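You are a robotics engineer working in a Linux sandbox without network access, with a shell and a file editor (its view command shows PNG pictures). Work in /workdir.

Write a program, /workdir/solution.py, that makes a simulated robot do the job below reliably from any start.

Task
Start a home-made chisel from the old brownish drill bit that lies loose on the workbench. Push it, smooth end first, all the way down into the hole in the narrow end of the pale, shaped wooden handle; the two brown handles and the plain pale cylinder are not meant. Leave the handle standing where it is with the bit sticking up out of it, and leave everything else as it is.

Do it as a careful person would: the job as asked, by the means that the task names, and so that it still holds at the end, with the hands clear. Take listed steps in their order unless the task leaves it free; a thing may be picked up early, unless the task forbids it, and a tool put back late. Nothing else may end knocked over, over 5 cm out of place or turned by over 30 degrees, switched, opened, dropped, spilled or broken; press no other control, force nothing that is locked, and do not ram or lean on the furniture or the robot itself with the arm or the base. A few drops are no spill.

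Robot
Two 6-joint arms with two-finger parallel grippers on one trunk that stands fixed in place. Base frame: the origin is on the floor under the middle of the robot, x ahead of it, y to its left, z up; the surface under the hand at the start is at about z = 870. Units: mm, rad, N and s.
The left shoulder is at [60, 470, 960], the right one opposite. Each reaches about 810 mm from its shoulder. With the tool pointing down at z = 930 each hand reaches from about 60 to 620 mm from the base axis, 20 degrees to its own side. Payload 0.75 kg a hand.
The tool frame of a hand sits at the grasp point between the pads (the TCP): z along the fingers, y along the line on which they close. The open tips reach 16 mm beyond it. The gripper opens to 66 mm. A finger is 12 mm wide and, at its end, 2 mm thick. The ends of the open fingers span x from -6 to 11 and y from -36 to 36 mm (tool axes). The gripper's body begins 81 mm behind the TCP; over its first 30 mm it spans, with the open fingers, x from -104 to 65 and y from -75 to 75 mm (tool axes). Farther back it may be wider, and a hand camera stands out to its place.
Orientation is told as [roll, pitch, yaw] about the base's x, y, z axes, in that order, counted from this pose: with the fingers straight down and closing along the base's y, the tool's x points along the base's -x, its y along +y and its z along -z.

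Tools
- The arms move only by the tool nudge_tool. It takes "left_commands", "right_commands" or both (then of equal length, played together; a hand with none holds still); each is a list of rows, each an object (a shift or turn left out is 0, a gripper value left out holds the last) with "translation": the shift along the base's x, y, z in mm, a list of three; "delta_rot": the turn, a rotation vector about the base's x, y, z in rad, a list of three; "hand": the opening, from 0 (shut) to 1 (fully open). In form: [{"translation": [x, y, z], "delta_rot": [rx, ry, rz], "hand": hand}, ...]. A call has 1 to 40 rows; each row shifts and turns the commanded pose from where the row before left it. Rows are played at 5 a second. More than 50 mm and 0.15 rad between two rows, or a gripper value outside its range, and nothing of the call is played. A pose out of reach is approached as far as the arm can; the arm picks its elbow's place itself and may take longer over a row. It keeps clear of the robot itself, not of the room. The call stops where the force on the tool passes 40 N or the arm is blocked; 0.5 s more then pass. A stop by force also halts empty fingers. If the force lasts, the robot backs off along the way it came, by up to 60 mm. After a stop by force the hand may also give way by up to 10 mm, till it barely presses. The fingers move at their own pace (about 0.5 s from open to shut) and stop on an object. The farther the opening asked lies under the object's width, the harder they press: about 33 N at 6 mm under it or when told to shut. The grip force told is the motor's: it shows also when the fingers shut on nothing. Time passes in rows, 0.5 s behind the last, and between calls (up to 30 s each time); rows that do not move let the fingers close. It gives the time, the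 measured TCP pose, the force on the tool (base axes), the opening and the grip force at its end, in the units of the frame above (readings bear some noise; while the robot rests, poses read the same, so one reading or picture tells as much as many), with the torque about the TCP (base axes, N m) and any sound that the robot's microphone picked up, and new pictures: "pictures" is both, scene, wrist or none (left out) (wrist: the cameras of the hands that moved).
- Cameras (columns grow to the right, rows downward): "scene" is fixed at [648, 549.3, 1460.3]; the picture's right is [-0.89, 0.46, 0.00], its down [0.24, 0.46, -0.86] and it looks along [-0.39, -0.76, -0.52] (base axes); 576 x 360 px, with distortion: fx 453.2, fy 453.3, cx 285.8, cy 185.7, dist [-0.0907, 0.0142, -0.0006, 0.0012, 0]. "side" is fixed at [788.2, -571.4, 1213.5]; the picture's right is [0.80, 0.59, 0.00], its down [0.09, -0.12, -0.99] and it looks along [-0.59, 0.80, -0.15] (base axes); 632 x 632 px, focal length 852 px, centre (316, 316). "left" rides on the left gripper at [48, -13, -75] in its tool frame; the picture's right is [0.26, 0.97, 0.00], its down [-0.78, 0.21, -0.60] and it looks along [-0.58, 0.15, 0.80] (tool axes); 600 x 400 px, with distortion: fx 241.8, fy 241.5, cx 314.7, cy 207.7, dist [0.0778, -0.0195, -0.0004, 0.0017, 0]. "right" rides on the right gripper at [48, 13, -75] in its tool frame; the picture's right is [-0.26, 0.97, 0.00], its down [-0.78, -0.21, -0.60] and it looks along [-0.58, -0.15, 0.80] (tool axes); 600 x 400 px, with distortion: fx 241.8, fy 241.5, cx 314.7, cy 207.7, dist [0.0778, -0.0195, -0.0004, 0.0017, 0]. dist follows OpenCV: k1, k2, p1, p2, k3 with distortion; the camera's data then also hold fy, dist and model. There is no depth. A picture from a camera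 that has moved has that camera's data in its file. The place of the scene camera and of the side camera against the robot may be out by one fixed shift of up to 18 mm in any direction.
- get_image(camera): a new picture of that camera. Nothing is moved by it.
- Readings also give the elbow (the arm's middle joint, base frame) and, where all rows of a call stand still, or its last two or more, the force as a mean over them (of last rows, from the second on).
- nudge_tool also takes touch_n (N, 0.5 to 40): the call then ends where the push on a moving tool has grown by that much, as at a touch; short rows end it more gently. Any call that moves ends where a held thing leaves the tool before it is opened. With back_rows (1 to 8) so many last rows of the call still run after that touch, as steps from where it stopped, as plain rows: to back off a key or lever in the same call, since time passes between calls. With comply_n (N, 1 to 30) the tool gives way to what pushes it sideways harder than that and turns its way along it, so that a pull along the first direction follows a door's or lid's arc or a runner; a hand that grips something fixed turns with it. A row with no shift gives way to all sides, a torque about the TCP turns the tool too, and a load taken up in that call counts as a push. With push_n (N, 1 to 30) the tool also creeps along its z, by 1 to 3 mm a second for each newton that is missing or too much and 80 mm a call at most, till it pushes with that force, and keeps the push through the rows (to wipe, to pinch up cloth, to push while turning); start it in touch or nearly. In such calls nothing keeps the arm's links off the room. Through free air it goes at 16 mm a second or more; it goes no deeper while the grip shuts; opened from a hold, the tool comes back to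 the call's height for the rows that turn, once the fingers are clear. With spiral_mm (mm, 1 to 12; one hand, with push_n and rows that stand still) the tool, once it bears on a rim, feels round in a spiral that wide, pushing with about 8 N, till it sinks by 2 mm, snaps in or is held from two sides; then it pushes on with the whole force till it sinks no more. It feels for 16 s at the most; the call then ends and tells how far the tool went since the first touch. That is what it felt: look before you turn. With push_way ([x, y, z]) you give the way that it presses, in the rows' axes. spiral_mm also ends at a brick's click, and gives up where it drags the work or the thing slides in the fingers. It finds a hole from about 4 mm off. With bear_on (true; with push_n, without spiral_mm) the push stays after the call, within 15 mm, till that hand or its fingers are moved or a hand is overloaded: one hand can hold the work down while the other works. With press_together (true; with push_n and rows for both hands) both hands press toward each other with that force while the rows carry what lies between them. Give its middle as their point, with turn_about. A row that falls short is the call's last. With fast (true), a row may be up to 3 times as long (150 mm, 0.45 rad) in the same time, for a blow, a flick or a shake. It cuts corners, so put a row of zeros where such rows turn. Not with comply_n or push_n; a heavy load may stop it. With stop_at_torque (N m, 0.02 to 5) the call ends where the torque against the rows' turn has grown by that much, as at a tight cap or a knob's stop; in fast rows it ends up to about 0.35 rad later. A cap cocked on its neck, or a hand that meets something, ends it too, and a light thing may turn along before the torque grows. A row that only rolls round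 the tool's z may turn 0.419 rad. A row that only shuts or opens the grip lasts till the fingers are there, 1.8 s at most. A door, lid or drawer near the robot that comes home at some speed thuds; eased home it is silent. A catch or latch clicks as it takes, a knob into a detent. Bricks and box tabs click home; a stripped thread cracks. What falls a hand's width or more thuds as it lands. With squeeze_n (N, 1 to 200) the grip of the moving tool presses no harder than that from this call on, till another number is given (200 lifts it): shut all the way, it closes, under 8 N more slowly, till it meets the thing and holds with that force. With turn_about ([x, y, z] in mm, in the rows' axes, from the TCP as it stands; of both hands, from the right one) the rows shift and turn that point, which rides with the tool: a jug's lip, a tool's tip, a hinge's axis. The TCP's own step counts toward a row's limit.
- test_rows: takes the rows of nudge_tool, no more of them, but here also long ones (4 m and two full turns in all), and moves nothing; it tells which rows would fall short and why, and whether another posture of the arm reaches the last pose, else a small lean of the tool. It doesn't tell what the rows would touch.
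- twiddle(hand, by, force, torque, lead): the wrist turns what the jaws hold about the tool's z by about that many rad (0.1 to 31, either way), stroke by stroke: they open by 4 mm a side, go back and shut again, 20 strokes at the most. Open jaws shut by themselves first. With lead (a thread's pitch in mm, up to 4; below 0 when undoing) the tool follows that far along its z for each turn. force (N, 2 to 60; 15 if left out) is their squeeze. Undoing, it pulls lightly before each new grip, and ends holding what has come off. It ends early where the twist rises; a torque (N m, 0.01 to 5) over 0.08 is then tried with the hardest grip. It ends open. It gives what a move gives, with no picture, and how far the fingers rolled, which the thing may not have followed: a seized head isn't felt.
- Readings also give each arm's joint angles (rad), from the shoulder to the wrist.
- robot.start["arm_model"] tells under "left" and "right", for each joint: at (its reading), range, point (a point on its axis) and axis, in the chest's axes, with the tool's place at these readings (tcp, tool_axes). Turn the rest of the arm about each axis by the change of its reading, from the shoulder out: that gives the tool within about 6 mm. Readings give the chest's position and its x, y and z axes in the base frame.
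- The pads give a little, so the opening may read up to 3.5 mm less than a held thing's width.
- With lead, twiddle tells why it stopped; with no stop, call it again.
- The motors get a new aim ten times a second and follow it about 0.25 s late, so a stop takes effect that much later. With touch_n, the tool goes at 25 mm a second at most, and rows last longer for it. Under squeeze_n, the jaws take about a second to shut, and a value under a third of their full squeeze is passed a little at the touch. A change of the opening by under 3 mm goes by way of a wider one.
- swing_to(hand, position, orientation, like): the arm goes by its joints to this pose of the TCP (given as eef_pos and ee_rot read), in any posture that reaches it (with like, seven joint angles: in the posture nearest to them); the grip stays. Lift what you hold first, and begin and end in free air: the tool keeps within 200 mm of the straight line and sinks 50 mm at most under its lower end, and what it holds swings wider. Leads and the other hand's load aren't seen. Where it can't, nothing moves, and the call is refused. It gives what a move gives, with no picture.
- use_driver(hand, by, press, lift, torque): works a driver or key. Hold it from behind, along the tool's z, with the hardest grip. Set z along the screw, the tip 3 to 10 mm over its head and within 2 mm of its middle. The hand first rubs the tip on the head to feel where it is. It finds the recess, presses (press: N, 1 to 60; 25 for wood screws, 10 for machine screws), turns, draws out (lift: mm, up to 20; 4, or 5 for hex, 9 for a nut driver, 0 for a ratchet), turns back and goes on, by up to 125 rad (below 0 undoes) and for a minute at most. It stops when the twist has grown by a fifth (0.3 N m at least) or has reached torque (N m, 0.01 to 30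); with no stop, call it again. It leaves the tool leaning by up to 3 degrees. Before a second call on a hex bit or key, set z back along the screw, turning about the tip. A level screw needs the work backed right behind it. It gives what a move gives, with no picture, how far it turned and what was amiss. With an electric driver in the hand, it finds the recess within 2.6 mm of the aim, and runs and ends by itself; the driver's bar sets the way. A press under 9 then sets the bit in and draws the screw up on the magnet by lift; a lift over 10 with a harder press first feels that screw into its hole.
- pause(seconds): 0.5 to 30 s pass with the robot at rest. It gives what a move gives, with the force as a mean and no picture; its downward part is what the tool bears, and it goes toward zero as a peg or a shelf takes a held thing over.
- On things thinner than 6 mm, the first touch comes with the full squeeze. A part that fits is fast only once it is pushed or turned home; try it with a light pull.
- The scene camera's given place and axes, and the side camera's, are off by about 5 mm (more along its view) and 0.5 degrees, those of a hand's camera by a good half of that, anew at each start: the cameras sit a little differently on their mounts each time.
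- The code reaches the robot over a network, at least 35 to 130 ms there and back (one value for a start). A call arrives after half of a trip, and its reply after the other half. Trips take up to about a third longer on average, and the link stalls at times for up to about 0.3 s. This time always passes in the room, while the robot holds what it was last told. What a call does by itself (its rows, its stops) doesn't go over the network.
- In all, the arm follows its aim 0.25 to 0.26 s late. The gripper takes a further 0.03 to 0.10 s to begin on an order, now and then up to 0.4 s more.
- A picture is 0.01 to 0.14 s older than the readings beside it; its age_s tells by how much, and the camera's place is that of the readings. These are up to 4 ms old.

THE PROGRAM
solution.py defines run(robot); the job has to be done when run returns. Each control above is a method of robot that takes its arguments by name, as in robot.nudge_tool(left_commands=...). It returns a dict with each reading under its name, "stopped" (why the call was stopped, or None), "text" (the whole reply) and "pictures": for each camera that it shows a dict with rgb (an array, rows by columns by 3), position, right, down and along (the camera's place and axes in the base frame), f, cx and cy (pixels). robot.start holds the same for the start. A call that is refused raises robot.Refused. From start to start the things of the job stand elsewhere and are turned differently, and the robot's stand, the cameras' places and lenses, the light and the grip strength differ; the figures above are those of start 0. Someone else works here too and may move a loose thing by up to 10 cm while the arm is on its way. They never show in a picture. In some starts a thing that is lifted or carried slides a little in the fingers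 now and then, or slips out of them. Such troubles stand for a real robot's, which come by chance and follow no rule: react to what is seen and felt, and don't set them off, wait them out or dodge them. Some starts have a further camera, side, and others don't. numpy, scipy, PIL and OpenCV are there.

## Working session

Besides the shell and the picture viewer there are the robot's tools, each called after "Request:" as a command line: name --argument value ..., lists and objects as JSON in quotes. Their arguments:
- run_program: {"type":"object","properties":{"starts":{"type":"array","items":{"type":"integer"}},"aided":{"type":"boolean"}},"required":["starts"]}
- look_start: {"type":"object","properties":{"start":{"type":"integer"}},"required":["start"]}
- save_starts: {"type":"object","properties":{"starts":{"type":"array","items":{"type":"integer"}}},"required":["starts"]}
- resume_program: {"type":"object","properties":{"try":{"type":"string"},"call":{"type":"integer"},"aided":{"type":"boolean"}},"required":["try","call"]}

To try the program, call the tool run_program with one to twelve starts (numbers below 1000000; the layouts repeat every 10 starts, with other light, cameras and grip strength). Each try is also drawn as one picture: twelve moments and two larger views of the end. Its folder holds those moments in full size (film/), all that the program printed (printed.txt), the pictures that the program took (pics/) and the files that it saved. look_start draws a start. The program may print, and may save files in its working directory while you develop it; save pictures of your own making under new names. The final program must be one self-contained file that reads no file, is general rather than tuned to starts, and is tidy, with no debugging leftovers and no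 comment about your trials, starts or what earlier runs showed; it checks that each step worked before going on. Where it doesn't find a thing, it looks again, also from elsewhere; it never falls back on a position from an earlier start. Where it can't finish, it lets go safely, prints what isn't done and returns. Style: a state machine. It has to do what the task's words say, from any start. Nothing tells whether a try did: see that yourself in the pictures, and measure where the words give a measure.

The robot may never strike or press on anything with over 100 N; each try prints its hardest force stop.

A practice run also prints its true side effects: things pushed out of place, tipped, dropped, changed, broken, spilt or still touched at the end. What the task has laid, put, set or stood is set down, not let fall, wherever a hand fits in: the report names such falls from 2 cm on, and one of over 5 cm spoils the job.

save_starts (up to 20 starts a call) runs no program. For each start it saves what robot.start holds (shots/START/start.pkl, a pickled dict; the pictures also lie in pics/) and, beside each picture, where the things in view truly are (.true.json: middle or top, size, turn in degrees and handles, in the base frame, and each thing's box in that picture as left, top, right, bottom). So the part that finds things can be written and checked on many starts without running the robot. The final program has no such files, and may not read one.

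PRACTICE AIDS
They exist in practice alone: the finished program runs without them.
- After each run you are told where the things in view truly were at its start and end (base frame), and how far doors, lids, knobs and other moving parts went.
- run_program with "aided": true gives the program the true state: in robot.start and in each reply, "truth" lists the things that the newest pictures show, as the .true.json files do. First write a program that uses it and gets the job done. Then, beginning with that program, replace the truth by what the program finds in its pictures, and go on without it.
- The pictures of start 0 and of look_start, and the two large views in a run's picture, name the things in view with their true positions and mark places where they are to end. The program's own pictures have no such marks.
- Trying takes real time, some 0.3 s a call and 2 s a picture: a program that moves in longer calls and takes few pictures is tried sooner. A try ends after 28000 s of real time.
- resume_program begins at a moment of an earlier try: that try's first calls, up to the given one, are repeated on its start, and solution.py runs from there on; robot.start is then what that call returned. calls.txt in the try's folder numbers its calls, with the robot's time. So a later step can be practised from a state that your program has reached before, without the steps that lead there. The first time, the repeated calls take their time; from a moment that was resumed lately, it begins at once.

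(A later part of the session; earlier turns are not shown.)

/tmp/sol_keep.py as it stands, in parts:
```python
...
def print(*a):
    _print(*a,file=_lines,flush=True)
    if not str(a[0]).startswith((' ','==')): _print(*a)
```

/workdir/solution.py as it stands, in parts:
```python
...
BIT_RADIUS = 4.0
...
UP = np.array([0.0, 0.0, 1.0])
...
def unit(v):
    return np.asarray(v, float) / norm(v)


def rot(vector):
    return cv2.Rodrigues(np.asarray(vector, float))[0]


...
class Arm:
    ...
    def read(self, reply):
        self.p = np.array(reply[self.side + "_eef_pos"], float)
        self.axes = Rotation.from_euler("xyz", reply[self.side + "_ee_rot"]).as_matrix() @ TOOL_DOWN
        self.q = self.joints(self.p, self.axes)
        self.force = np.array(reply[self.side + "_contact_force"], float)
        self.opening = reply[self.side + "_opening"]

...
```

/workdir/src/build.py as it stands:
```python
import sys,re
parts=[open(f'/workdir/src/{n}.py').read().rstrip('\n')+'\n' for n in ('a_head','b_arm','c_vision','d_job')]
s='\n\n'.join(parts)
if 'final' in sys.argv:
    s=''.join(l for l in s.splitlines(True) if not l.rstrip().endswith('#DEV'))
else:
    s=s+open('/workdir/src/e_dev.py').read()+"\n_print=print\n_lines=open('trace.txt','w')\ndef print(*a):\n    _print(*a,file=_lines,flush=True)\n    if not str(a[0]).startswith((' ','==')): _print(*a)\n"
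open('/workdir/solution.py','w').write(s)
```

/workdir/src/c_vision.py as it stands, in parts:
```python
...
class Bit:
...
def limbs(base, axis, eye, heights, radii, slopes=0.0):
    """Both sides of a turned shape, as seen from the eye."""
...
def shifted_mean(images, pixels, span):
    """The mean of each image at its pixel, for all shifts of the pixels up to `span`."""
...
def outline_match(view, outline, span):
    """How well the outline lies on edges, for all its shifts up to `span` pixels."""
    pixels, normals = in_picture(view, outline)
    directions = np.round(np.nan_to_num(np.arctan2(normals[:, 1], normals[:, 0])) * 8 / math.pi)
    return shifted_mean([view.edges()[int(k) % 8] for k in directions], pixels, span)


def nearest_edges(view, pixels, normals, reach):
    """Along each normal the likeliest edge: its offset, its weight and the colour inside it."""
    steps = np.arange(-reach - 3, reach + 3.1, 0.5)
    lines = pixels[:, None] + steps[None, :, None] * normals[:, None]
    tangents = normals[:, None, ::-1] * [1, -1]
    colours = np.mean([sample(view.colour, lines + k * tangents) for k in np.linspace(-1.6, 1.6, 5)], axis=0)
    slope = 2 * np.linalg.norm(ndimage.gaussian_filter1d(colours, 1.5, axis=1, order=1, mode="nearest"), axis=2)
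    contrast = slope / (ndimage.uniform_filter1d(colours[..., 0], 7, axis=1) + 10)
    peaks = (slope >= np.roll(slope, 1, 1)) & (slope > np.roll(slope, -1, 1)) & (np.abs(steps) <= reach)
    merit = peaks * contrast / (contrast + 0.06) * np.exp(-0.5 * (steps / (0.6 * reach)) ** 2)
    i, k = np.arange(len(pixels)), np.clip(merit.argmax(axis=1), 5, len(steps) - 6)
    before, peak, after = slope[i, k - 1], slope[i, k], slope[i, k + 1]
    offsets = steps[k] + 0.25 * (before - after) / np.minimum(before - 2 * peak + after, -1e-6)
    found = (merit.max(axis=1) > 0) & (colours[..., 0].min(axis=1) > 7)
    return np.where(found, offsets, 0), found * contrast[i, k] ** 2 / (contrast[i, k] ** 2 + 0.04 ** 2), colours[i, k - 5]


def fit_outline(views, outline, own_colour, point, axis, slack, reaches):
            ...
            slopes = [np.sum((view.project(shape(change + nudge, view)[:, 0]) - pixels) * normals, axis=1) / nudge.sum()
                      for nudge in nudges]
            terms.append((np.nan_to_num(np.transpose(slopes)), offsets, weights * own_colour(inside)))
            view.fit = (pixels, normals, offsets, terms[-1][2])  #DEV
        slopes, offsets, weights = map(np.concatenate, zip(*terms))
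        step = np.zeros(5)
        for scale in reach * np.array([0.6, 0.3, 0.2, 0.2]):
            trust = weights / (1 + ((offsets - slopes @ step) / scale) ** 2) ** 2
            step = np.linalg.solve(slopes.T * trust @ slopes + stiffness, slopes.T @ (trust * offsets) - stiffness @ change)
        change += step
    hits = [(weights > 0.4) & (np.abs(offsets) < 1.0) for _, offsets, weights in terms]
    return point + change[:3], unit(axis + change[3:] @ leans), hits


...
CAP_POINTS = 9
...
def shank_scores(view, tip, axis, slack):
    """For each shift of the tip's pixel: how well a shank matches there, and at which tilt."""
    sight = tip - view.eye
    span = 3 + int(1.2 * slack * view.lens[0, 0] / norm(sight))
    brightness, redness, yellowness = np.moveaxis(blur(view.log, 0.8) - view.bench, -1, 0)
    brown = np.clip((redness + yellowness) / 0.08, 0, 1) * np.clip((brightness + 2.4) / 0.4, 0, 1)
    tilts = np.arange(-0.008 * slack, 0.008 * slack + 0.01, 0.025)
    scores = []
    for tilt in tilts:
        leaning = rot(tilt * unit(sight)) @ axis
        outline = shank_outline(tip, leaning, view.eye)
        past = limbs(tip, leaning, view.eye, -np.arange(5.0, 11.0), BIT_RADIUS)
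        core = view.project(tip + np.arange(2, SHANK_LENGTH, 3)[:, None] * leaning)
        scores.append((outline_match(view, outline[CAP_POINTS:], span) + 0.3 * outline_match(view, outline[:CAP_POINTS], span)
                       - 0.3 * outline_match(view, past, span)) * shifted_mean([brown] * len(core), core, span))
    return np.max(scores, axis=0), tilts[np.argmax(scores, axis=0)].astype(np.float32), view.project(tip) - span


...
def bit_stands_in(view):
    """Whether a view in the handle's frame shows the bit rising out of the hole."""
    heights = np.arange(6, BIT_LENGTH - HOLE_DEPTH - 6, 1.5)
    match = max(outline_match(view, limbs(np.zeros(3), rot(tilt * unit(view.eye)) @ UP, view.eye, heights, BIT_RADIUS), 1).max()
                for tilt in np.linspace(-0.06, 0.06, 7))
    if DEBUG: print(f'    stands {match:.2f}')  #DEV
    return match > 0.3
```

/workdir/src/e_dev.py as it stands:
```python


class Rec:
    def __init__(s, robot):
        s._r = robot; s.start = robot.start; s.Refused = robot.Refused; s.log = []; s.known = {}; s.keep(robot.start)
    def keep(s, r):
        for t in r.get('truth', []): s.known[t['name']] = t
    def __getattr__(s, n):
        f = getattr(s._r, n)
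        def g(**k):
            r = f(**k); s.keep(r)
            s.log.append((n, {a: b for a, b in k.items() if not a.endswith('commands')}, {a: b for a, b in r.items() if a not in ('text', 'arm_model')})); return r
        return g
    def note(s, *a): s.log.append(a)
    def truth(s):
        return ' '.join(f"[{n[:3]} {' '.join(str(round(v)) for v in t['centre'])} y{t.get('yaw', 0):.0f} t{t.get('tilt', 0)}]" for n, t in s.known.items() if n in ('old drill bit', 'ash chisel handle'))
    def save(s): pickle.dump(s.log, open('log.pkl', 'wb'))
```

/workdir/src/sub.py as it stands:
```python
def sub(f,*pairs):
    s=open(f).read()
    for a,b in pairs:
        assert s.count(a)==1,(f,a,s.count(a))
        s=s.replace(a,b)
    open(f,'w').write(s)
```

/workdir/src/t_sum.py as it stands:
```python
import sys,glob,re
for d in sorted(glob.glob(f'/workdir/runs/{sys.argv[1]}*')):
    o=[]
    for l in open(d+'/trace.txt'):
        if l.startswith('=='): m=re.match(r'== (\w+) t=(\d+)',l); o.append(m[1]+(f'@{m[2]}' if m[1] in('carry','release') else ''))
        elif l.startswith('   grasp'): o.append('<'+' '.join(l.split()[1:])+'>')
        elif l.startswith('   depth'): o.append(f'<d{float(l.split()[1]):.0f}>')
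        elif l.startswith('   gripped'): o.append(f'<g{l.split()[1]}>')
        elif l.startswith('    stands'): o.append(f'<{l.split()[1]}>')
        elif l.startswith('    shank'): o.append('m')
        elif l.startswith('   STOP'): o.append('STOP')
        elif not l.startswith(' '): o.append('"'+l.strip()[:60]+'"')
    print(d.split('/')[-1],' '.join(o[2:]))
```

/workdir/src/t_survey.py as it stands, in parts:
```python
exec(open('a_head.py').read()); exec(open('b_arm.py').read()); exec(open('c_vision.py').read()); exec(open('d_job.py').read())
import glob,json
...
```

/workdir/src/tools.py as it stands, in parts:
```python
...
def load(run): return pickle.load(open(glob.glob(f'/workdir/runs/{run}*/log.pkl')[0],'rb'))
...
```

```bash
cd /workdir/src; cat > /tmp/e5.py <<'EOF'
from sub import sub
sub('c_vision.py',
('''    return np.where(found, offsets, 0), found * contrast[i, k] ** 2 / (contrast[i, k] ** 2 + 0.04 ** 2), colours[i, k - 5]
''','''    weights = found * contrast[i, k] ** 2 / (contrast[i, k] ** 2 + 0.04 ** 2)
    return np.where(found, offsets, 0), weights, colours[i, k - 5]
'''),
('''            step = np.linalg.solve(slopes.T * trust @ slopes + stiffness, slopes.T @ (trust * offsets) - stiffness @ change)
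''','''            pull = slopes.T @ (trust * offsets) - stiffness @ change
            step = np.linalg.solve(slopes.T * trust @ slopes + stiffness, pull)
'''),
('''        scores.append((outline_match(view, outline[CAP_POINTS:], span) + 0.3 * outline_match(view, outline[:CAP_POINTS], span)
                       - 0.3 * outline_match(view, past, span)) * shifted_mean([brown] * len(core), core, span))
''','''        cap, sides, beyond = (outline_match(view, part, span) for part in (*np.split(outline, [CAP_POINTS]), past))
        scores.append((sides + 0.3 * cap - 0.3 * beyond) * shifted_mean([brown] * len(core), core, span))
'''),
('''    match = max(outline_match(view, limbs(np.zeros(3), rot(tilt * unit(view.eye)) @ UP, view.eye, heights, BIT_RADIUS), 1).max()
                for tilt in np.linspace(-0.06, 0.06, 7))
''','''    axes = [rot(tilt * unit(view.eye)) @ UP for tilt in np.linspace(-0.06, 0.06, 7)]
    match = max(outline_match(view, limbs(np.zeros(3), axis, view.eye, heights, BIT_RADIUS), 1).max() for axis in axes)
'''))
EOF
PYTHONPATH=. python3 /tmp/e5.py
cat > f_inject.py <<'EOF'

_TESTS={}
def _wrap(name):
    f=getattr(Job,name)
    def g(self):
        if not hasattr(self,'key'):
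            self.key=round(self.robot.known['old drill bit']['centre'][1])
        h=_TESTS.get((self.key,name,self.visits[name]))
        if h:
            print('INJECT',name); r=h(self)
            if r: return r
        return f(self)
    g.__name__=name; setattr(Job,name,g)
for n in ('approach','descend','pick','carry','spot','hover','align','enter'): _wrap(n)
def mv_bit(d,turn=0):
    def h(s): s.bit=Bit(s.bit.middle+[*d,0],s.bit.angle+turn,9)
    return h
def mv_mouth(d):
    def h(s):
        s.mouth=s.mouth+[*d,0]
    return h
def both(*hs):
    def h(s):
        for k in hs: k(s)
    return h
_TESTS.update({
 (70,'approach',1):mv_bit((-50,-85),0.5), (70,'carry',1):mv_mouth((-70,70)),
 (138,'descend',1):mv_bit((-60,-75)), (138,'carry',1):mv_mouth((-40,-90)),
 (-44,'pick',1):mv_bit((20,70)), (-44,'enter',1):lambda s:s.give_up,
 (68,'enter',1):lambda s:s.put_back,
})
EOF
python3 build.py; cat f_inject.py >> ../solution.py; python3 -c "import ast;ast.parse(open('../solution.py').read())"
```

```text
(no output)
```

Request:
run_program --starts '[40,31,32,35]' --aided true

```text
start 40: the program ran to its end; ended at 237 s after 165 calls; force stops 0; side effects: none; picture: runs/023_start40/film.png
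truly, at the start (base frame, mm): old drill bit middle [371.0, 70.0, 874.0], turned -27.0 degrees; ash chisel handle bore top [555.0, -50.0, 970.0], turned -90.0 degrees; cherry chisel handle middle [560.0, -130.0, 940.0], turned -90.0 degrees; ash chisel handle middle [555.0, -50.0, 940.0], turned -90.0 degrees; walnut chisel handle middle [560.0, 30.0, 940.0], turned -90.0 degrees; copper ferrule middle [540.0, 170.0, 877.0], turned -90.0 degrees; brass ferrule middle [545.0, 120.0, 877.0], turned -90.0 degrees; thick drill bit middle [565.0, 288.0, 939.0], turned 124.0 degrees; boring jig thumbscrew middle [581.0, -310.0, 1004.0], turned to 0.0 degrees (shut 0.0, open 900.0); right eye shield middle [670.0, 115.0, 1099.0], turned to -0.0 degrees (shut 0.0, open 70.0); medium drill bit middle [565.0, 330.0, 936.0], turned 93.0 degrees; thin drill bit middle [565.0, 372.0, 927.0], turned -84.0 degrees
truly, at the end (base frame, mm): old drill bit middle [556.0, -49.0, 1025.0], turned 0.0 degrees; ash chisel handle bore top [555.0, -50.0, 970.0], turned -90.0 degrees; boring jig thumbscrew middle [581.0, -310.0, 1004.0], turned to 0.0 degrees (shut 0.0, open 900.0); cherry chisel handle middle [560.0, -130.0, 940.0], turned -90.0 degrees; boring jig shoe middle [637.0, -310.0, 1004.0], slid to 0.0 (shut 0.0, open 5.0); walnut chisel handle middle [560.0, 30.0, 940.0], turned -90.0 degrees; ash chisel handle middle [555.0, -50.0, 940.0], turned -90.0 degrees; drill press chuck middle [660.0, -310.0, 1293.0], turned to 0.0 degrees (shut 0.0, open 360.0); right eye shield middle [670.0, 115.0, 1099.0], turned to -0.0 degrees (shut 0.0, open 70.0); spare handle blank middle [670.0, -50.0, 940.0], turned -90.0 degrees; brass ferrule middle [545.0, 120.0, 877.0], turned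 -90.0 degrees; foam wax pad middle [680.0, -135.0, 883.0]; copper ferrule middle [540.0, 170.0, 877.0], turned -90.0 degrees; lid middle [810.0, -145.0, 1080.0], turned -90.0 degrees; drill press switch middle [606.0, -310.0, 1418.0], turned to -15.0 degrees (shut -15.0, open 15.0); water bottle middle [810.0, -145.0, 976.0], turned -90.0 degrees
truly, parts that move: boring jig thumbscrew turns from 0 (shut) to 900 (open) degrees: 0 at the start, 0 to 0 on the way, 0 at the end; right eye shield turns from 0 (shut) to 70 (open) degrees: -0 at the start, -0 to -0 on the way, -0 at the end; boring jig shoe slides from 0 (shut) to 5 (open) mm: 0 at the start, 0 to 0 on the way, 0 at the end; drill press chuck turns from 0 (shut) to 360 (open) degrees: 0 at the start, 0 to 0 on the way, 0 at the end; drill press switch turns from -15 (shut) to 15 (open) degrees: -15 at the start, -15 to -15 on the way, -15 at the end; left eye shield turns from 0 (shut) to 70 (open) degrees: -0 at the start, -0 to -0 on the way, -0 at the end; grinder switch turns from -15 (shut) to 15 (open) degrees: -15 at the start, -15 to -15 on the way, -15 at the end; grinding wheels turns from 0 (shut) to 360 (open) degrees: 0 at the start, 0 to 0 on the way, 0 at the end
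INJECT approach
INJECT carry
Done: the bit is seated in the pale handle.

start 31: the program ran to its end; ended at 220 s after 164 calls; force stops 0; side effects: none; picture: runs/023_start31/film.png
truly, at the start (base frame, mm): old drill bit middle [465.0, 138.0, 874.0], turned 65.0 degrees; ash chisel handle bore top [555.0, -50.0, 970.0], turned -90.0 degrees; cherry chisel handle middle [560.0, -130.0, 940.0], turned -90.0 degrees; ash chisel handle middle [555.0, -50.0, 940.0], turned -90.0 degrees; walnut chisel handle middle [560.0, 30.0, 940.0], turned -90.0 degrees; boring jig thumbscrew middle [581.0, -310.0, 1004.0], turned to 0.0 degrees (shut 0.0, open 900.0); copper ferrule middle [540.0, 170.0, 877.0], turned -90.0 degrees; brass ferrule middle [545.0, 120.0, 877.0], turned -90.0 degrees; thick drill bit middle [565.0, 288.0, 939.0], turned 124.0 degrees; right eye shield middle [671.0, 115.0, 1099.0], turned to -0.0 degrees (shut 0.0, open 70.0); medium drill bit middle [565.0, 330.0, 936.0], turned 93.0 degrees; boring jig shoe middle [636.0, -310.0, 1004.0], slid to 0.0 (shut 0.0, open 5.0)
truly, at the end (base frame, mm): old drill bit middle [556.0, -50.0, 1025.0], turned 15.0 degrees; ash chisel handle bore top [555.0, -50.0, 970.0], turned -90.0 degrees; boring jig thumbscrew middle [581.0, -310.0, 1004.0], turned to 0.0 degrees (shut 0.0, open 900.0); walnut chisel handle middle [560.0, 30.0, 940.0], turned -90.0 degrees; ash chisel handle middle [555.0, -50.0, 940.0], turned -90.0 degrees; drill press chuck middle [660.0, -310.0, 1293.0], turned to 0.0 degrees (shut 0.0, open 360.0); cherry chisel handle middle [560.0, -130.0, 940.0], turned -90.0 degrees; boring jig shoe middle [636.0, -310.0, 1004.0], slid to 0.0 (shut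 0.0, open 5.0); right eye shield middle [671.0, 115.0, 1099.0], turned to -0.0 degrees (shut 0.0, open 70.0); brass ferrule middle [545.0, 120.0, 877.0], turned -90.0 degrees; copper ferrule middle [540.0, 170.0, 877.0], turned -90.0 degrees; spare handle blank middle [670.0, -50.0, 940.0], turned -90.0 degrees; drill press quill middle [660.0, -310.0, 1398.0], slid to -0.0 (shut 0.0, open 86.0); drill press feed lever middle [710.0, -218.0, 1410.0], turned to -0.0 degrees (shut 0.0, open 130.0); thick drill bit middle [565.0, 288.0, 939.0], turned 124.0 degrees; lid middle [810.0, -145.0, 1080.0], turned -90.0 degrees
truly, parts that move: boring jig thumbscrew turns from 0 (shut) to 900 (open) degrees: 0 at the start, 0 to 0 on the way, 0 at the end; right eye shield turns from 0 (shut) to 70 (open) degrees: -0 at the start, -0 to -0 on the way, -0 at the end; boring jig shoe slides from 0 (shut) to 5 (open) mm: 0 at the start, 0 to 0 on the way, 0 at the end; drill press chuck turns from 0 (shut) to 360 (open) degrees: 0 at the start, 0 to 0 on the way, 0 at the end; drill press quill slides from 0 (shut) to 86 (open) mm: -0 at the start, -0 to -0 on the way, -0 at the end; grinder switch turns from -15 (shut) to 15 (open) degrees: -15 at the start, -15 to -15 on the way, -15 at the end; grinding wheels turns from 0 (shut) to 360 (open) degrees: 0 at the start, 0 to 0 on the way, 0 at the end; left eye shield turns from 0 (shut) to 70 (open) degrees: -0 at the start, -0 to -0 on the way, -0 at the end
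INJECT descend
INJECT carry
Done: the bit is seated in the pale handle.

start 32: the program ran to its end; ended at 271 s after 178 calls; force stops 0; side effects: none; picture: runs/023_start32/film.png
truly, at the start (base frame, mm): old drill bit middle [312.0, -44.0, 874.0], turned -21.0 degrees; ash chisel handle bore top [505.0, -50.0, 970.0], turned -90.0 degrees; walnut chisel handle middle [510.0, 30.0, 940.0], turned -90.0 degrees; cherry chisel handle middle [510.0, -130.0, 940.0], turned -90.0 degrees; ash chisel handle middle [505.0, -50.0, 940.0], turned -90.0 degrees; right eye shield middle [621.0, 115.0, 1099.0], turned to -0.0 degrees (shut 0.0, open 70.0); brass ferrule middle [495.0, 120.0, 877.0], turned -90.0 degrees; copper ferrule middle [490.0, 170.0, 877.0], turned -90.0 degrees; boring jig thumbscrew middle [531.0, -310.0, 1004.0], turned to 0.0 degrees (shut 0.0, open 900.0); thick drill bit middle [515.0, 288.0, 939.0], turned 124.0 degrees; boring jig shoe middle [586.0, -310.0, 1004.0], slid to 0.0 (shut 0.0, open 5.0); medium drill bit middle [515.0, 330.0, 936.0], turned 93.0 degrees; spare handle blank middle [620.0, -50.0, 940.0], turned -90.0 degrees; drill press chuck middle [610.0, -310.0, 1293.0], turned to 0.0 degrees (shut 0.0, open 360.0); drill press switch middle [556.0, -310.0, 1418.0], turned to -15.0 degrees (shut -15.0, open 15.0); drill bit block middle [515.0, 330.0, 888.0], turned -90.0 degrees
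truly, at the end (base frame, mm): old drill bit middle [308.0, -51.0, 874.0], turned -21.0 degrees; ash chisel handle bore top [505.0, -50.0, 970.0], turned -90.0 degrees; ash chisel handle middle [505.0, -50.0, 940.0], turned -90.0 degrees; cherry chisel handle middle [510.0, -130.0, 940.0], turned -90.0 degrees; walnut chisel handle middle [510.0, 30.0, 940.0], turned -90.0 degrees; thin drill bit middle [515.0, 372.0, 927.0], turned -84.0 degrees; medium drill bit middle [515.0, 330.0, 936.0], turned 93.0 degrees; thick drill bit middle [515.0, 288.0, 939.0], turned 124.0 degrees; right eye shield middle [621.0, 115.0, 1099.0], turned to -0.0 degrees (shut 0.0, open 70.0); brass ferrule middle [495.0, 120.0, 877.0], turned -90.0 degrees; spare handle blank middle [620.0, -50.0, 940.0], turned -90.0 degrees; glue dish middle [500.0, 470.0, 881.0], turned -90.0 degrees; drill bit block middle [515.0, 330.0, 888.0], turned -90.0 degrees; boring jig thumbscrew middle [531.0, -310.0, 1004.0], turned to 0.0 degrees (shut 0.0, open 900.0); copper ferrule middle [490.0, 170.0, 877.0], turned -90.0 degrees; boring jig shoe middle [586.0, -310.0, 1004.0], slid to 0.0 (shut 0.0, open 5.0)
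truly, parts that move: right eye shield turns from 0 (shut) to 70 (open) degrees: -0 at the start, -0 to -0 on the way, -0 at the end; boring jig thumbscrew turns from 0 (shut) to 900 (open) degrees: 0 at the start, 0 to 0 on the way, 0 at the end; boring jig shoe slides from 0 (shut) to 5 (open) mm: 0 at the start, 0 to 0 on the way, 0 at the end; drill press chuck turns from 0 (shut) to 360 (open) degrees: 0 at the start, 0 to 0 on the way, 0 at the end; drill press switch turns from -15 (shut) to 15 (open) degrees: -15 at the start, -15 to -15 on the way, -15 at the end; left eye shield turns from 0 (shut) to 70 (open) degrees: -0 at the start, -0 to -0 on the way, -0 at the end; grinder switch turns from -15 (shut) to 15 (open) degrees: -15 at the start, -15 to -15 on the way, -15 at the end; grinding wheels turns from 0 (shut) to 360 (open) degrees: 0 at the start, 0 to 0 on the way, 0 at the end
INJECT pick
INJECT enter
Not done: the bit is not in the handle.

start 35: the program ran to its end; ended at 576 s after 413 calls; force stops 1, the hardest at 40 N; side effects: none; picture: runs/023_start35/film.png
truly, at the start (base frame, mm): old drill bit middle [392.0, 68.0, 874.0], turned 78.0 degrees; ash chisel handle bore top [555.0, -50.0, 970.0], turned -90.0 degrees; cherry chisel handle middle [560.0, -130.0, 940.0], turned -90.0 degrees; ash chisel handle middle [555.0, -50.0, 940.0], turned -90.0 degrees; walnut chisel handle middle [560.0, 30.0, 940.0], turned -90.0 degrees; copper ferrule middle [540.0, 170.0, 877.0], turned -90.0 degrees; brass ferrule middle [545.0, 120.0, 877.0], turned -90.0 degrees; boring jig thumbscrew middle [581.0, -310.0, 1004.0], turned to 0.0 degrees (shut 0.0, open 900.0); thick drill bit middle [565.0, 288.0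, 939.0], turned 124.0 degrees; right eye shield middle [670.0, 115.0, 1099.0], turned to -0.0 degrees (shut 0.0, open 70.0); medium drill bit middle [565.0, 330.0, 936.0], turned 93.0 degrees; boring jig shoe middle [637.0, -310.0, 1004.0], slid to 0.0 (shut 0.0, open 5.0); drill bit block middle [565.0, 330.0, 888.0], turned -90.0 degrees; thin drill bit middle [565.0, 372.0, 927.0], turned -84.0 degrees
truly, at the end (base frame, mm): old drill bit middle [555.0, -52.0, 1025.0], turned 165.0 degrees; ash chisel handle bore top [555.0, -50.0, 970.0], turned -90.0 degrees; cherry chisel handle middle [560.0, -130.0, 940.0], turned -90.0 degrees; boring jig thumbscrew middle [581.0, -310.0, 1004.0], turned to 0.0 degrees (shut 0.0, open 900.0); walnut chisel handle middle [560.0, 30.0, 940.0], turned -90.0 degrees; ash chisel handle middle [555.0, -50.0, 940.0], turned -90.0 degrees; boring jig shoe middle [637.0, -310.0, 1004.0], slid to 0.0 (shut 0.0, open 5.0); right eye shield middle [670.0, 115.0, 1099.0], turned to -0.0 degrees (shut 0.0, open 70.0); drill press chuck middle [660.0, -310.0, 1293.0], turned to 0.0 degrees (shut 0.0, open 360.0); brass ferrule middle [545.0, 120.0, 877.0], turned -90.0 degrees; spare handle blank middle [670.0, -50.0, 940.0], turned -90.0 degrees; copper ferrule middle [540.0, 170.0, 877.0], turned -90.0 degrees; foam wax pad middle [680.0, -135.0, 883.0]; thick drill bit middle [565.0, 288.0, 939.0], turned 124.0 degrees; lid middle [810.0, -145.0, 1080.0], turned -90.0 degrees; drill press feed lever middle [710.0, -218.0, 1410.0], turned to -0.0 degrees (shut 0.0, open 130.0)
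truly, parts that move: boring jig thumbscrew turns from 0 (shut) to 900 (open) degrees: 0 at the start, 0 to 0 on the way, 0 at the end; right eye shield turns from 0 (shut) to 70 (open) degrees: -0 at the start, -0 to -0 on the way, -0 at the end; boring jig shoe slides from 0 (shut) to 5 (open) mm: 0 at the start, 0 to 0 on the way, 0 at the end; drill press chuck turns from 0 (shut) to 360 (open) degrees: 0 at the start, 0 to 0 on the way, 0 at the end; grinder switch turns from -15 (shut) to 15 (open) degrees: -15 at the start, -15 to -15 on the way, -15 at the end; left eye shield turns from 0 (shut) to 70 (open) degrees: -0 at the start, -0 to -0 on the way, -0 at the end; drill press quill slides from 0 (shut) to 86 (open) mm: -0 at the start, -0 to -0 on the way, -0 at the end; drill press feed lever turns from 0 (shut) to 130 (open) degrees: -0 at the start, -0 to -0 on the way, -0 at the end
pick: the bit has left the fingers
withdraw: stopped in row 1 (left hand): the held thing left the tool; the commanded pose is now the measured one
pick: the bit has left the fingers
withdraw: stopped in row 1 (left hand): the held thing left the tool; the commanded pose is now the measured one
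INJECT enter
pick: the bit has left the fingers
withdraw: stopped in row 1 (left hand): the held thing left the tool; the commanded pose is now the measured one
pick: stopped in row 1 (left hand): the force on the tool passed its limit at 40 N (the readings are from after the stop); the commanded pose is now the measured one
Done: the bit is seated in the pale handle.
```

```bash
cd /workdir/src; python3 t_sum.py 023; grep -n "gripped\|^== \(pick\|withdraw\|survey\)\|STOP\|travel" ../runs/023_start35/trace.txt | awk '/gripped/{g=5} g>0{print;g--}' | cut -c1-200; grep -B22 "40 N" ../runs/023_start35/trace.txt | head -26 | cut -c1-250
```

```text
023_start31 <0.8 left -7 0 0 20> approach <-1.2 left -7 0 0 20> descend "INJECT descend" approach <0.8 left 0 0 0 20> approach <-0.8 left 0 0 0 20> descend pick <g6.5> carry@65 "INJECT carry" spot carry@90 spot hover m m align m m enter seat <d43> release@206 check <0.70> "Done: the bit is seated in the pale handle."
023_start32 <0.0 right 0 0 0 20> approach <-2.0 right 0 0 0 20> descend approach <0.2 right 8 0 0 20> approach <-1.8 right 8 0 0 20> descend pick "INJECT pick" <g0.0> approach <0.4 right 0 0 0 8> approach <-1.6 right 0 0 0 8> descend pick <g6.7> carry@132 spot hover m align m m enter "INJECT enter" give_up "Not done: the bit is not in the handle."
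023_start35 <0.5 left -7 0 0 20> approach <-1.2 left -7 0 0 20> descend pick <g6.6> "pick: the bit has left the fingers" withdraw STOP "withdraw: stopped in row 1 (left hand): the held thing left " withdraw survey <-1.4 left -7 0 0 20> approach <-0.8 left -7 0 0 20> descend pick <g6.4> "pick: the bit has left the fingers" withdraw STOP "withdraw: stopped in row 1 (left hand): the held thing left " withdraw survey <-1.4 left -7 0 0 20> approach <-0.6 left -7 0 0 20> descend pick <g6.4> carry@160 spot hover m align m m enter "INJECT enter" put_back approach <1.3 left -7 0 0 8> approach <-0.7 left -7 0 0 8> descend pick <g6.5> "pick: the bit has left the fingers" withdraw STOP "withdraw: stopped in row 1 (left hand): the held thing left " withdraw survey <-1.1 left -7 0 0 8> approach <-0.4 left -7 0 0 8> descend pick STOP "pick: stopped in row 1 (left hand): the force on the tool pa" withdraw survey <-1.0 left -7 0 0 8> approach <-0.2 left -7 0 0 8> descend pick <g6.4> carry@434 spot hover m align m m enter seat <d44> release@558 check <0.67> "Done: the bit is seated in the pale handle."
023_start40 <0.8 left -7 0 0 20> approach "INJECT approach" withdraw survey <0.9 left 0 0 0 20> approach <-0.0 left 0 0 0 20> descend pick <g6.4> carry@81 "INJECT carry" spot carry@103 spot hover m align m m enter seat <d42> release@218 check <0.72> "Done: the bit is seated in the pale handle."
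69:   gripped 6.6 [ 6.5 11.5  3.5] [old 402 70 874 y78 t16] [ash 555 -50 940 y-90 t0]
71:== withdraw t=53.1 cpu=18 [old 402 68 874 y82 t18] [ash 555 -50 940 y-90 t0]
72:   STOP left stopped in row 1 (left hand): the held thing left the tool; the commanded pose is now the measured one [397.   56.7 948.4] [ 6.7 -7.1  3.1] [-0.9  0.8  0.8 -0.1  1.5 -2.2]
74:== withdraw t=54.0 cpu=18 [old 402 68 874 y82 t18] [ash 555 -50 940 y-90 t0]
75:   left t=57.0 travel [ 399.4   62.7 1120. ] err [ 0.6 -1.  14.1] q [ -48.   28.   47.   -6.   75. -128.] lag [  1.  47. -28.  -1.  23.   3.] F [ 0.5 -0.7 -8.2]
137:   gripped 6.4 [11.6  6.5  2.5] [old 419 70 874 y81 t17] [ash 555 -50 940 y-90 t0]
139:== withdraw t=108.0 cpu=30 [old 409 71 874 y81 t126] [ash 555 -50 940 y-90 t0]
140:   STOP left stopped in row 1 (left hand): the held thing left the tool; the commanded pose is now the measured one [410.1  51.4 951.1] [-9.   9.  -2.2] [-0.8  0.8  0.8 -0.1  1.4 -2.3]
142:== withdraw t=108.8 cpu=30 [old 409 71 874 y81 t126] [ash 555 -50 940 y-90 t0]
143:   left t=111.7 travel [ 409.2   60.  1120. ] err [-2.3 -1.2 10.4] q [ -48.   27.   51.   -5.   70. -131.] lag [ -6.  37. -12.   5.   9.  -3.] F [ 13.5 -15.4   7.4]
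204:   gripped 6.4 [-12.5  -1.2   3.2] [old 402 72 874 y78 t90] [ash 555 -50 940 y-90 t0]
205:   left t=157.9 travel [396.9  48.  949.6] err [ 0.4  1.4 -3.4] q [ -49.   48.   45.   -7.   83. -128.] lag [ 1. 48. 22. -2. -8.  3.] F [ 3.5 -2.6 -7.8]
206:   left t=160.3 travel [ 390.4   80.4 1072.3] err [-0.9 -0.6 -0.4] q [ -47.   35.   45.   -7.   88. -127.] lag [-2. 48. 11.  1.  0.  0.] F [ -1.6   0.  -10.5]
208:   left t=176.0 travel [ 433.7   -1.8 1155.4] err [-0.5 -0.2 -2.4] q [-65.  31.  76. 115.  51.  60.] lag [-3. 47.  2. -3.  5. -7.] F [  8.6 -18.8  -1.4]
211:   right t=181.0 travel [ 438.3 -158.1 1102.1] err [-0.4 -1.   4. ] q [33.  6. 92. 32. 31. 51.] lag [ -4.   4.   9. -13.  11.   7.] F [-10.4  -8.5  -4.6]
322:   gripped 6.5 [-1.6  5.8  2.9] [old 419 73 874 y79 t93] [ash 555 -50 940 y-90 t0]
324:== withdraw t=334.4 cpu=58 [old 419 74 874 y79 t126] [ash 555 -50 940 y-90 t0]
325:   STOP left stopped in row 1 (left hand): the held thing left the tool; the commanded pose is now the measured one [419.1  69.3 950. ] [-9.9 10.9 -2.5] [-0.8  0.8  0.8 -0.1  1.5 -2.2]
327:== withdraw t=335.2 cpu=58 [old 419 74 874 y79 t126] [ash 555 -50 940 y-90 t0]
328:   left t=338.1 travel [ 420.7   76.5 1120. ] err [-0.8 -2.5 11.4] q [ -45.   28.   48.   -7.   74. -125.] lag [ -4.  46. -17.   1.  15.   1.] F [ 3.6 -4.9 -3.2]
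459:   gripped 6.4 [ 8.1 10.2  2.3] [old 436 77 874 y81 t124] [ash 555 -50 940 y-90 t0]
460:   left t=431.8 travel [432.   73.3 948.8] err [-0.2  0.3 -3.9] q [ -45.   48.   45.   -4.   82. -126.] lag [ -3.  49.  21.   3. -10.  -1.] F [ -2.5   2.1 -10.1]
461:   left t=434.2 travel [ 418.1  101.4 1071.1] err [-0.1  0.1 -1.4] q [ -44.   35.   45.   -5.   87. -126.] lag [-1. 47. 17.  2. -5.  3.] F [ -2.1   0.9 -10.5]
463:   left t=449.6 travel [ 433.8   -1.8 1143.4] err [-0.3 -1.1 -2.7] q [-65.  32.  77. 116.  51.  58.] lag [-3. 48. -2. -9. -0. -4.] F [  8.3 -20.7  -2. ]
466:   right t=453.9 travel [ 443.4 -163.2 1102.1] err [-1.5  0.1  2.5] q [31.  7. 92. 37. 34. 43.] lag [  0.   5.  12. -14.   8.   8.] F [-10.8  -7.3  -4.3]
    bar [420.   60.2 874. ] 78 len 114.0 w 7.0 own -0.94 0.23 rough 0.189 0.034 ground -0.12 around 0.10 [0, 0]
   seen (array([420.,  60., 874.]), 78, np.float32(5.7))
   left t=361.6 travel [418.1  51.5 917.4] err [-1.3  0.3  1.9] q [ -47.   51.   46.   -6.   79. -124.] lag [-3. -2. 11. -1. -6. -5.] F [ 2.2 -4.4  6.2]
    bar [420.6  63.3 874. ] 78 len 114.5 w 7.5 own -0.94 0.25 rough 0.207 0.028 ground -0.22 around 0.09 [0, 0]
    bar [420.5  63.2 874. ] 78 len 114.5 w 7.5 own -0.94 0.25 rough 0.207 0.028 ground -0.22 around 0.09 [0, 0]
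    bar [344.1 117.2 874. ] 116 len 128.0 w 11.0 own -0.24 -0.01 rough 0.088 0.009 ground -1.66 around 0.29 [0, 1]
    bar [420.5  63.2 874. ] 78 len 114.5 w 7.5 own -0.94 0.25 rough 0.207 0.028 ground -0.22 around 0.09 [0, 0]
    bar [344.  117.4 874. ] 116 len 128.0 w 11.0 own -0.24 -0.01 rough 0.089 0.009 ground -1.66 around 0.27 [0, 1]
   seen (array([420.5,  63.2, 874. ]), 78, np.float32(7.5))
== pick t=361.6 cpu=67 [old 419 74 874 y79 t126] [ash 555 -50 940 y-90 t0]
     press -12.5 [ 0.2  0.4 -0.1] F [ 0.6 -1.8  5.7] lag [-2.  7. -3. -2. 10.  0.]
     press -5.3 [ 0.2  1.8 -0.2] F [ 4.8 -5.7  4.1] lag [-0.  9.  8. -2. -0.  3.]
     press -3.2 [ 0.4  1.3 -0.2] F [-6.7  8.8  2.2] lag [ 2.  4.  9. -2.  3.  0.]
     press -2.7 [ 0.4 -0.9  0.1] F [ 1.6 -0.7  6.1] lag [ 3. -0. 10. -4. -0.  3.]
     press -2.5 [ 0.4 -0.8  0.1] F [-17.3  16.6   2.7] lag [ 2. -6. 10. -1. -2.  2.]
     press -2.5 [ 0.5 -1.   0.1] F [-1.4  3.1 11.4] lag [  1. -10.   7.   1.  -2.   2.]
     press -2.4 [ 0.5 -1.   0.1] F [-2.2  2.5 11.7] lag [ -0. -15.   6.   4.  -2.   1.]
     press -2.4 [ 0.6 -1.   0.1] F [-6.4  8.6 12.2] lag [  0. -19.   2.   3.  -2.   2.]
     press -2.5 [-0.7  0.3 -0. ] F [ 9.8 -7.8 16. ] lag [ -0.  14. -13.   3.  31.  -4.]
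     press -2.5 [-0.3  0.2 -0. ] F [ 5.9 -6.3 18.4] lag [  0.  10. -16.   3.  39.  -9.]
     press -2.4 [-0.3  0.2 -0. ] F [ 4.7 -3.6 21. ] lag [  1.   1.  -9.   2.  36. -13.]
     press -2.4 [-0.2  0.2 -0. ] F [-0.1  2.  21.5] lag [  2. -11.   2.   2.  27. -15.]
   STOP left stopped in row 1 (left hand): the force on the tool passed its limit at 40 N (the readings are from after the stop); the commanded pose is now the measured one [418.7  57.3 889.7] [ 4.3 -4.7  5.9] [-0.8  0.9  0.9 -0.1  1.3 -2.1]
pick: stopped in row 1 (left hand): the force on the tool passed its limit at 40 N (the readings are from after the stop); the commanded pose is now the measured one
```

```bash
cd /workdir/src; cat > /tmp/t.py <<'EOF'
exec(open('/workdir/src/tools.py').read())
L=load('023_start35')
for e in L:
    if e[0]=='nudge_tool' and 361<e[2]['time']<390:
        r=e[2]; print(r['time'],np.array(r['left_eef_pos']),np.degrees(r['left_ee_rot']),np.array(r['left_contact_force']),(1000*np.array(r['left_joint angles'])).round(),r['left_opening'],r['stopped'] and 'STOP')
EOF
python3 /tmp/t.py; grep -h -B14 "gripped" ../runs/022_start{30,39,49}/trace.txt | cut -c1-120
```

```text
361.6 [416.8  51.8 919.3] [-0.2  7.3 77.9] [ 2.2 -4.4  6.2] [ 827.  688.    0. 1007.  105. 1372. 2169.] 65.9 None
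363.3 [419.6  58.5 902.5] [ 0.2  6.9 77.9] [ 4.8 -5.8  6.9] [ 815.  693.    0. 1051.  105. 1333. 2152.] 25.2 None
364.1 [419.7  58.8 899.3] [ 0.3  6.9 77.9] [ 0.6 -1.8  5.7] [ 815.  696.    0. 1056.  105. 1326. 2152.] 25.2 None
365.1 [419.5  59.3 891.9] [ 0.1  6.9 78.1] [ 4.8 -5.7  4.1] [ 815.  698.    0. 1080.  105. 1297. 2154.] 25.2 None
365.9 [419.7  58.6 889.9] [ 0.1  6.9 78.3] [-6.7  8.8  2.2] [ 815.  702.    0. 1080.  105. 1293. 2155.] 25.2 None
366.7 [419.7  56.3 889.7] [-0.3  7.3 78. ] [ 1.6 -0.7  6.1] [ 819.  702.    0. 1080.  105. 1285. 2154.] 25.2 None
367.5 [419.7  56.4 889.5] [-0.4  7.1 78. ] [-17.3  16.6   2.7] [ 819.  702.    0. 1080.  103. 1283. 2154.] 25.0 None
368.3 [419.8  56.2 889.5] [-0.4  7.1 78. ] [-1.4  3.1 11.4] [ 819.  703.    0. 1079.  103. 1283. 2154.] 25.0 None
369.1 [419.8  56.2 889.4] [-0.4  7.1 78. ] [-2.2  2.5 11.7] [ 819.  703.    0. 1079.  103. 1285. 2154.] 24.9 None
369.9 [419.9  56.2 889.4] [-0.3  7.2 78. ] [-6.4  8.6 12.2] [ 819.  703.    0. 1079.  105. 1285. 2154.] 24.8 None
370.6 [419.6  56.3 889.5] [-0.2  7.2 78. ] [-15.2  16.    6.1] [ 819.  703.    0. 1079.  105. 1286. 2154.] 25.0 None
371.4 [419.3  56.5 889.7] [ 0.   7.1 78.1] [-14.4  14.7   2.1] [ 819.  705.    0. 1075.  106. 1292. 2154.] 25.5 None
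372.2 [418.8  56.9 889.5] [ 0.5  6.8 78. ] [-16.9  19.   -0.6] [ 819.  710.    0. 1063.  106. 1309. 2154.] 25.0 None
373.0 [417.3  58.1 889.9] [ 1.   6.5 78. ] [-16.7  17.7  -1.9] [ 819.  712.    0. 1061.  108. 1319. 2154.] 25.3 None
374.6 [417.   58.6 889.7] [ 1.4  6.1 78.1] [-17.9  19.7  -2.6] [ 819.  716.    0. 1052.  105. 1332. 2155.] 11.9 None
375.4 [418.6  57.5 889.4] [ 0.7  6.6 78.4] [ 9.8 -7.8 16. ] [ 819.  712.    0. 1061.  105. 1312. 2161.] 10.8 None
376.2 [419.   57.4 889.4] [ 0.1  7.  78.4] [ 5.9 -6.3 18.4] [ 817.  703.    0. 1079.  106. 1292. 2159.] 10.2 None
377.0 [419.   57.4 889.3] [-0.2  7.2 78.3] [ 4.7 -3.6 21. ] [ 817.  698.    0. 1089.  106. 1281. 2155.] 10.0 None
377.8 [419.1  57.4 889.3] [-0.4  7.3 78.2] [-0.1  2.  21.5] [ 817.  695.    0. 1093.  106. 1276. 2155.] 9.9 None
379.1 [418.7  57.3 889.7] [-0.2  7.1 77.7] [ 4.3 -4.7  5.9] [ 819.  700.    0. 1086.  105. 1286. 2149.] 12.2 STOP
382.6 [ 422.8   62.5 1134.5] [-23.   23.7  74.1] [-0.8  0.8 -8.9] [ 798.  318.    0.  995.  134. 1274. 2173.] 10.7 None
388.5 [ 296.   403.6 1155.7] [ 0.  -1.3  0.1] [12.2 -5.1 10. ] [ 279. -342.    0. 1599.   -5. 1864.  278.] 10.7 None
     press -11.0 [-0.4  0.1  0.1] F [-5.6  8.5  1.8] lag [ 3.  9. -1.  1.  7.  4.]
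     press -9.3 [ 1.  -1.4 -0.2] F [ 4.9 -6.   6.5] lag [  4.  14. -14.  -1.  13.   3.]
     press -2.9 [-0.3  0.5  0.1] F [ 6.3 -8.   4.4] lag [ 3. 17. -7. -1.  8. -0.]
     press 0.2 [-0.3  0.6  0.1] F [ 7.7 -8.1  4.5] lag [ 4. 16. -5. -2.  8.  1.]
     press 1.3 [ 0.2 -1.  -0.1] F [ 3.1 -3.8 10. ] lag [ 3. 12. -8. -1.  8.  1.]
     press 1.5 [ 0.3 -1.  -0.1] F [ 4.4 -3.9  9.6] lag [ 2.  5. -7. -1.  2. -0.]
     press 1.4 [ 0.2 -0.9 -0.1] F [-3.2  5.3  6.2] lag [ 2. -2. -6.  0. -3. -2.]
     press 1.4 [ 0.2 -0.8 -0.1] F [-6.   8.7  6.8] lag [-0. -9. -4.  3. -9. -0.]
     press 1.4 [ 0.2 -0.7 -0.1] F [ 7.6 -9.9 15.3] lag [ -1. -15.  -3.   5. -12.   3.]
     press 1.7 [ 0.1 -0.2 -0. ] F [-2.4  2.   3.9] lag [-0. 11. -2.  4. 11. -2.]
     press 1.9 [ 0.3 -0.7 -0.1] F [ 10.4 -13.   14.3] lag [ -1.  12. -14.   6.  22.  -7.]
     press 1.9 [ 0.2 -0.5 -0.1] F [  9.9 -12.2  17.6] lag [ -2.   5. -12.   7.  18. -10.]
     press 1.9 [ 0.2 -0.4 -0. ] F [ 3.9 -4.9 14.1] lag [-1. -5. -6.  5.  9. -7.]
     press 1.9 [ 0.1 -0.2 -0. ] F [-8.   9.9 10.7] lag [  1. -15.   1.   2.   0.  -1.]
   gripped 6.2 [-2.   2.4 -1.8] [old 372 71 874 y-26 t18] [ash 555 -50 940 y-90 t0]
--
     press -8.4 [-1.2 -0.1  0. ] F [-0.5  2.3  4. ] lag [ 1.  3.  4.  7.  3. -5.]
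     press -2.4 [-2.4 -0.1  0. ] F [-17.8  13.1   0.1] lag [-3.  6.  8.  6.  4. -4.]
     press -2.4 [-0.9 -0.4  0.1] F [-5.6  4.1  8.7] lag [ -3.   3.   3.   6.  16. -11.]
     press -2.1 [ 0.4 -0.7  0.1] F [-9.4  6.2 10.8] lag [ -2.   1.  -3.   4.  24. -12.]
     press -2.0 [ 0.9 -0.8  0.1] F [-3.1  2.1 15.9] lag [ -0.  -1.  -9.   1.  29. -12.]
     press -1.8 [ 1.  -0.7  0.1] F [ 2.4 -0.7 20.1] lag [  2.  -8.  -6.  -3.  22. -11.]
     press -1.8 [ 0.9 -0.8  0.2] F [-11.6   8.8  16.5] lag [  1. -15.  -4.  -0.  17. -14.]
     press -4.0 [ 1.1 -2.3  0.4] F [ 5.7 -3.8  5.5] lag [-1. 14. -6.  0.  8.  5.]
     press -1.3 [ 0.4 -0.7  0.1] F [ 5.4 -4.7  7.1] lag [-2. 14. -8. -0.  7.  6.]
     press -1.2 [ 0.6 -0.6  0.1] F [10.9 -8.5 13.5] lag [-1.  4. -8. -0.  6.  4.]
     press -1.2 [ 0.5 -0.6  0.1] F [-2.   2.3 11.8] lag [-0. -3. -5. -1.  2.  1.]
     press -1.2 [ 0.4 -0.6  0.1] F [-1.   0.4 12.9] lag [ -0. -11.  -1.  -1.  -3.  -4.]
     press -1.1 [ 0.5 -0.6  0.1] F [-8.9  6.5 11.7] lag [  0. -18.   2.  -2.  -7.  -3.]
     press -1.1 [ 0.5 -0.7  0.1] F [-7.1  5.9 14.3] lag [  2. -25.   4.  -4.  -9.  -1.]
   gripped 6.6 [-4.4  3.2  1.9] [old 470 140 874 y133 t24] [ash 555 0 940 y-90 t0]
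--
     press -8.9 [-1.1  0.1 -0. ] F [-0.8  1.4  2.1] lag [ 4. 18. -7.  4. 15.  1.]
     press -7.7 [ 0.6 -1.7  0.3] F [ 5.3 -4.   5.1] lag [ 2. 13. -5.  5.  8. -1.]
     press -6.0 [-0.2 -1.5  0.3] F [-2.5  2.1  1.8] lag [ 1.  8. -1.  1.  1. -2.]
     press -3.1 [-0.9 -0.5  0.1] F [-3.1  1.2  2.2] lag [-0.  6.  2. -1. -1. -2.]
     press -2.5 [-1.  -0.3  0.1] F [-7.3  3.7  4.9] lag [-1.  1.  2. -3.  6. -3.]
     press -2.4 [-0.8 -0.3  0. ] F [-13.8   9.1   8.2] lag [-0. -4.  1. -4. 14. -4.]
     press -2.3 [-0.7 -0.2  0. ] F [-8.6  6.6 12.1] lag [-0. -9. -0. -5. 22. -5.]
     press -1.9 [-0.2 -0.3  0.1] F [ 1.7 -0.3 20.3] lag [ -1. -14.   0.  -2.  24. -13.]
     press -1.9 [-0.1 -0.3  0. ] F [-2.8  2.8 24.3] lag [ -1. -21.   3.  -3.  25. -15.]
     press -1.3 [ 2.9 -0.8  0.1] F [ 8.  -2.5  9.3] lag [ 3.  9. -5.  2. 11.  4.]
     press -1.2 [ 2.9 -0.7  0.1] F [11.4 -5.3 13.3] lag [  5.   7. -11.   6.   9.  -1.]
     press -1.3 [ 2.8 -0.8  0.1] F [17.  -8.9 13.9] lag [  6.   4. -16.   8.   5.  -3.]
     press -1.3 [ 2.6 -0.8  0.1] F [16.4 -8.6 12.8] lag [  8.  -3. -14.   9.  -7.  -4.]
     press -1.4 [ 2.5 -0.7  0.1] F [11.1 -4.3  9.8] lag [ 11.  -8. -15.   6. -13.   7.]
   gripped 6.6 [-9.9  1.8  2.1] [old 467 140 874 y132 t13] [ash 555 0 940 y-90 t0]
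```

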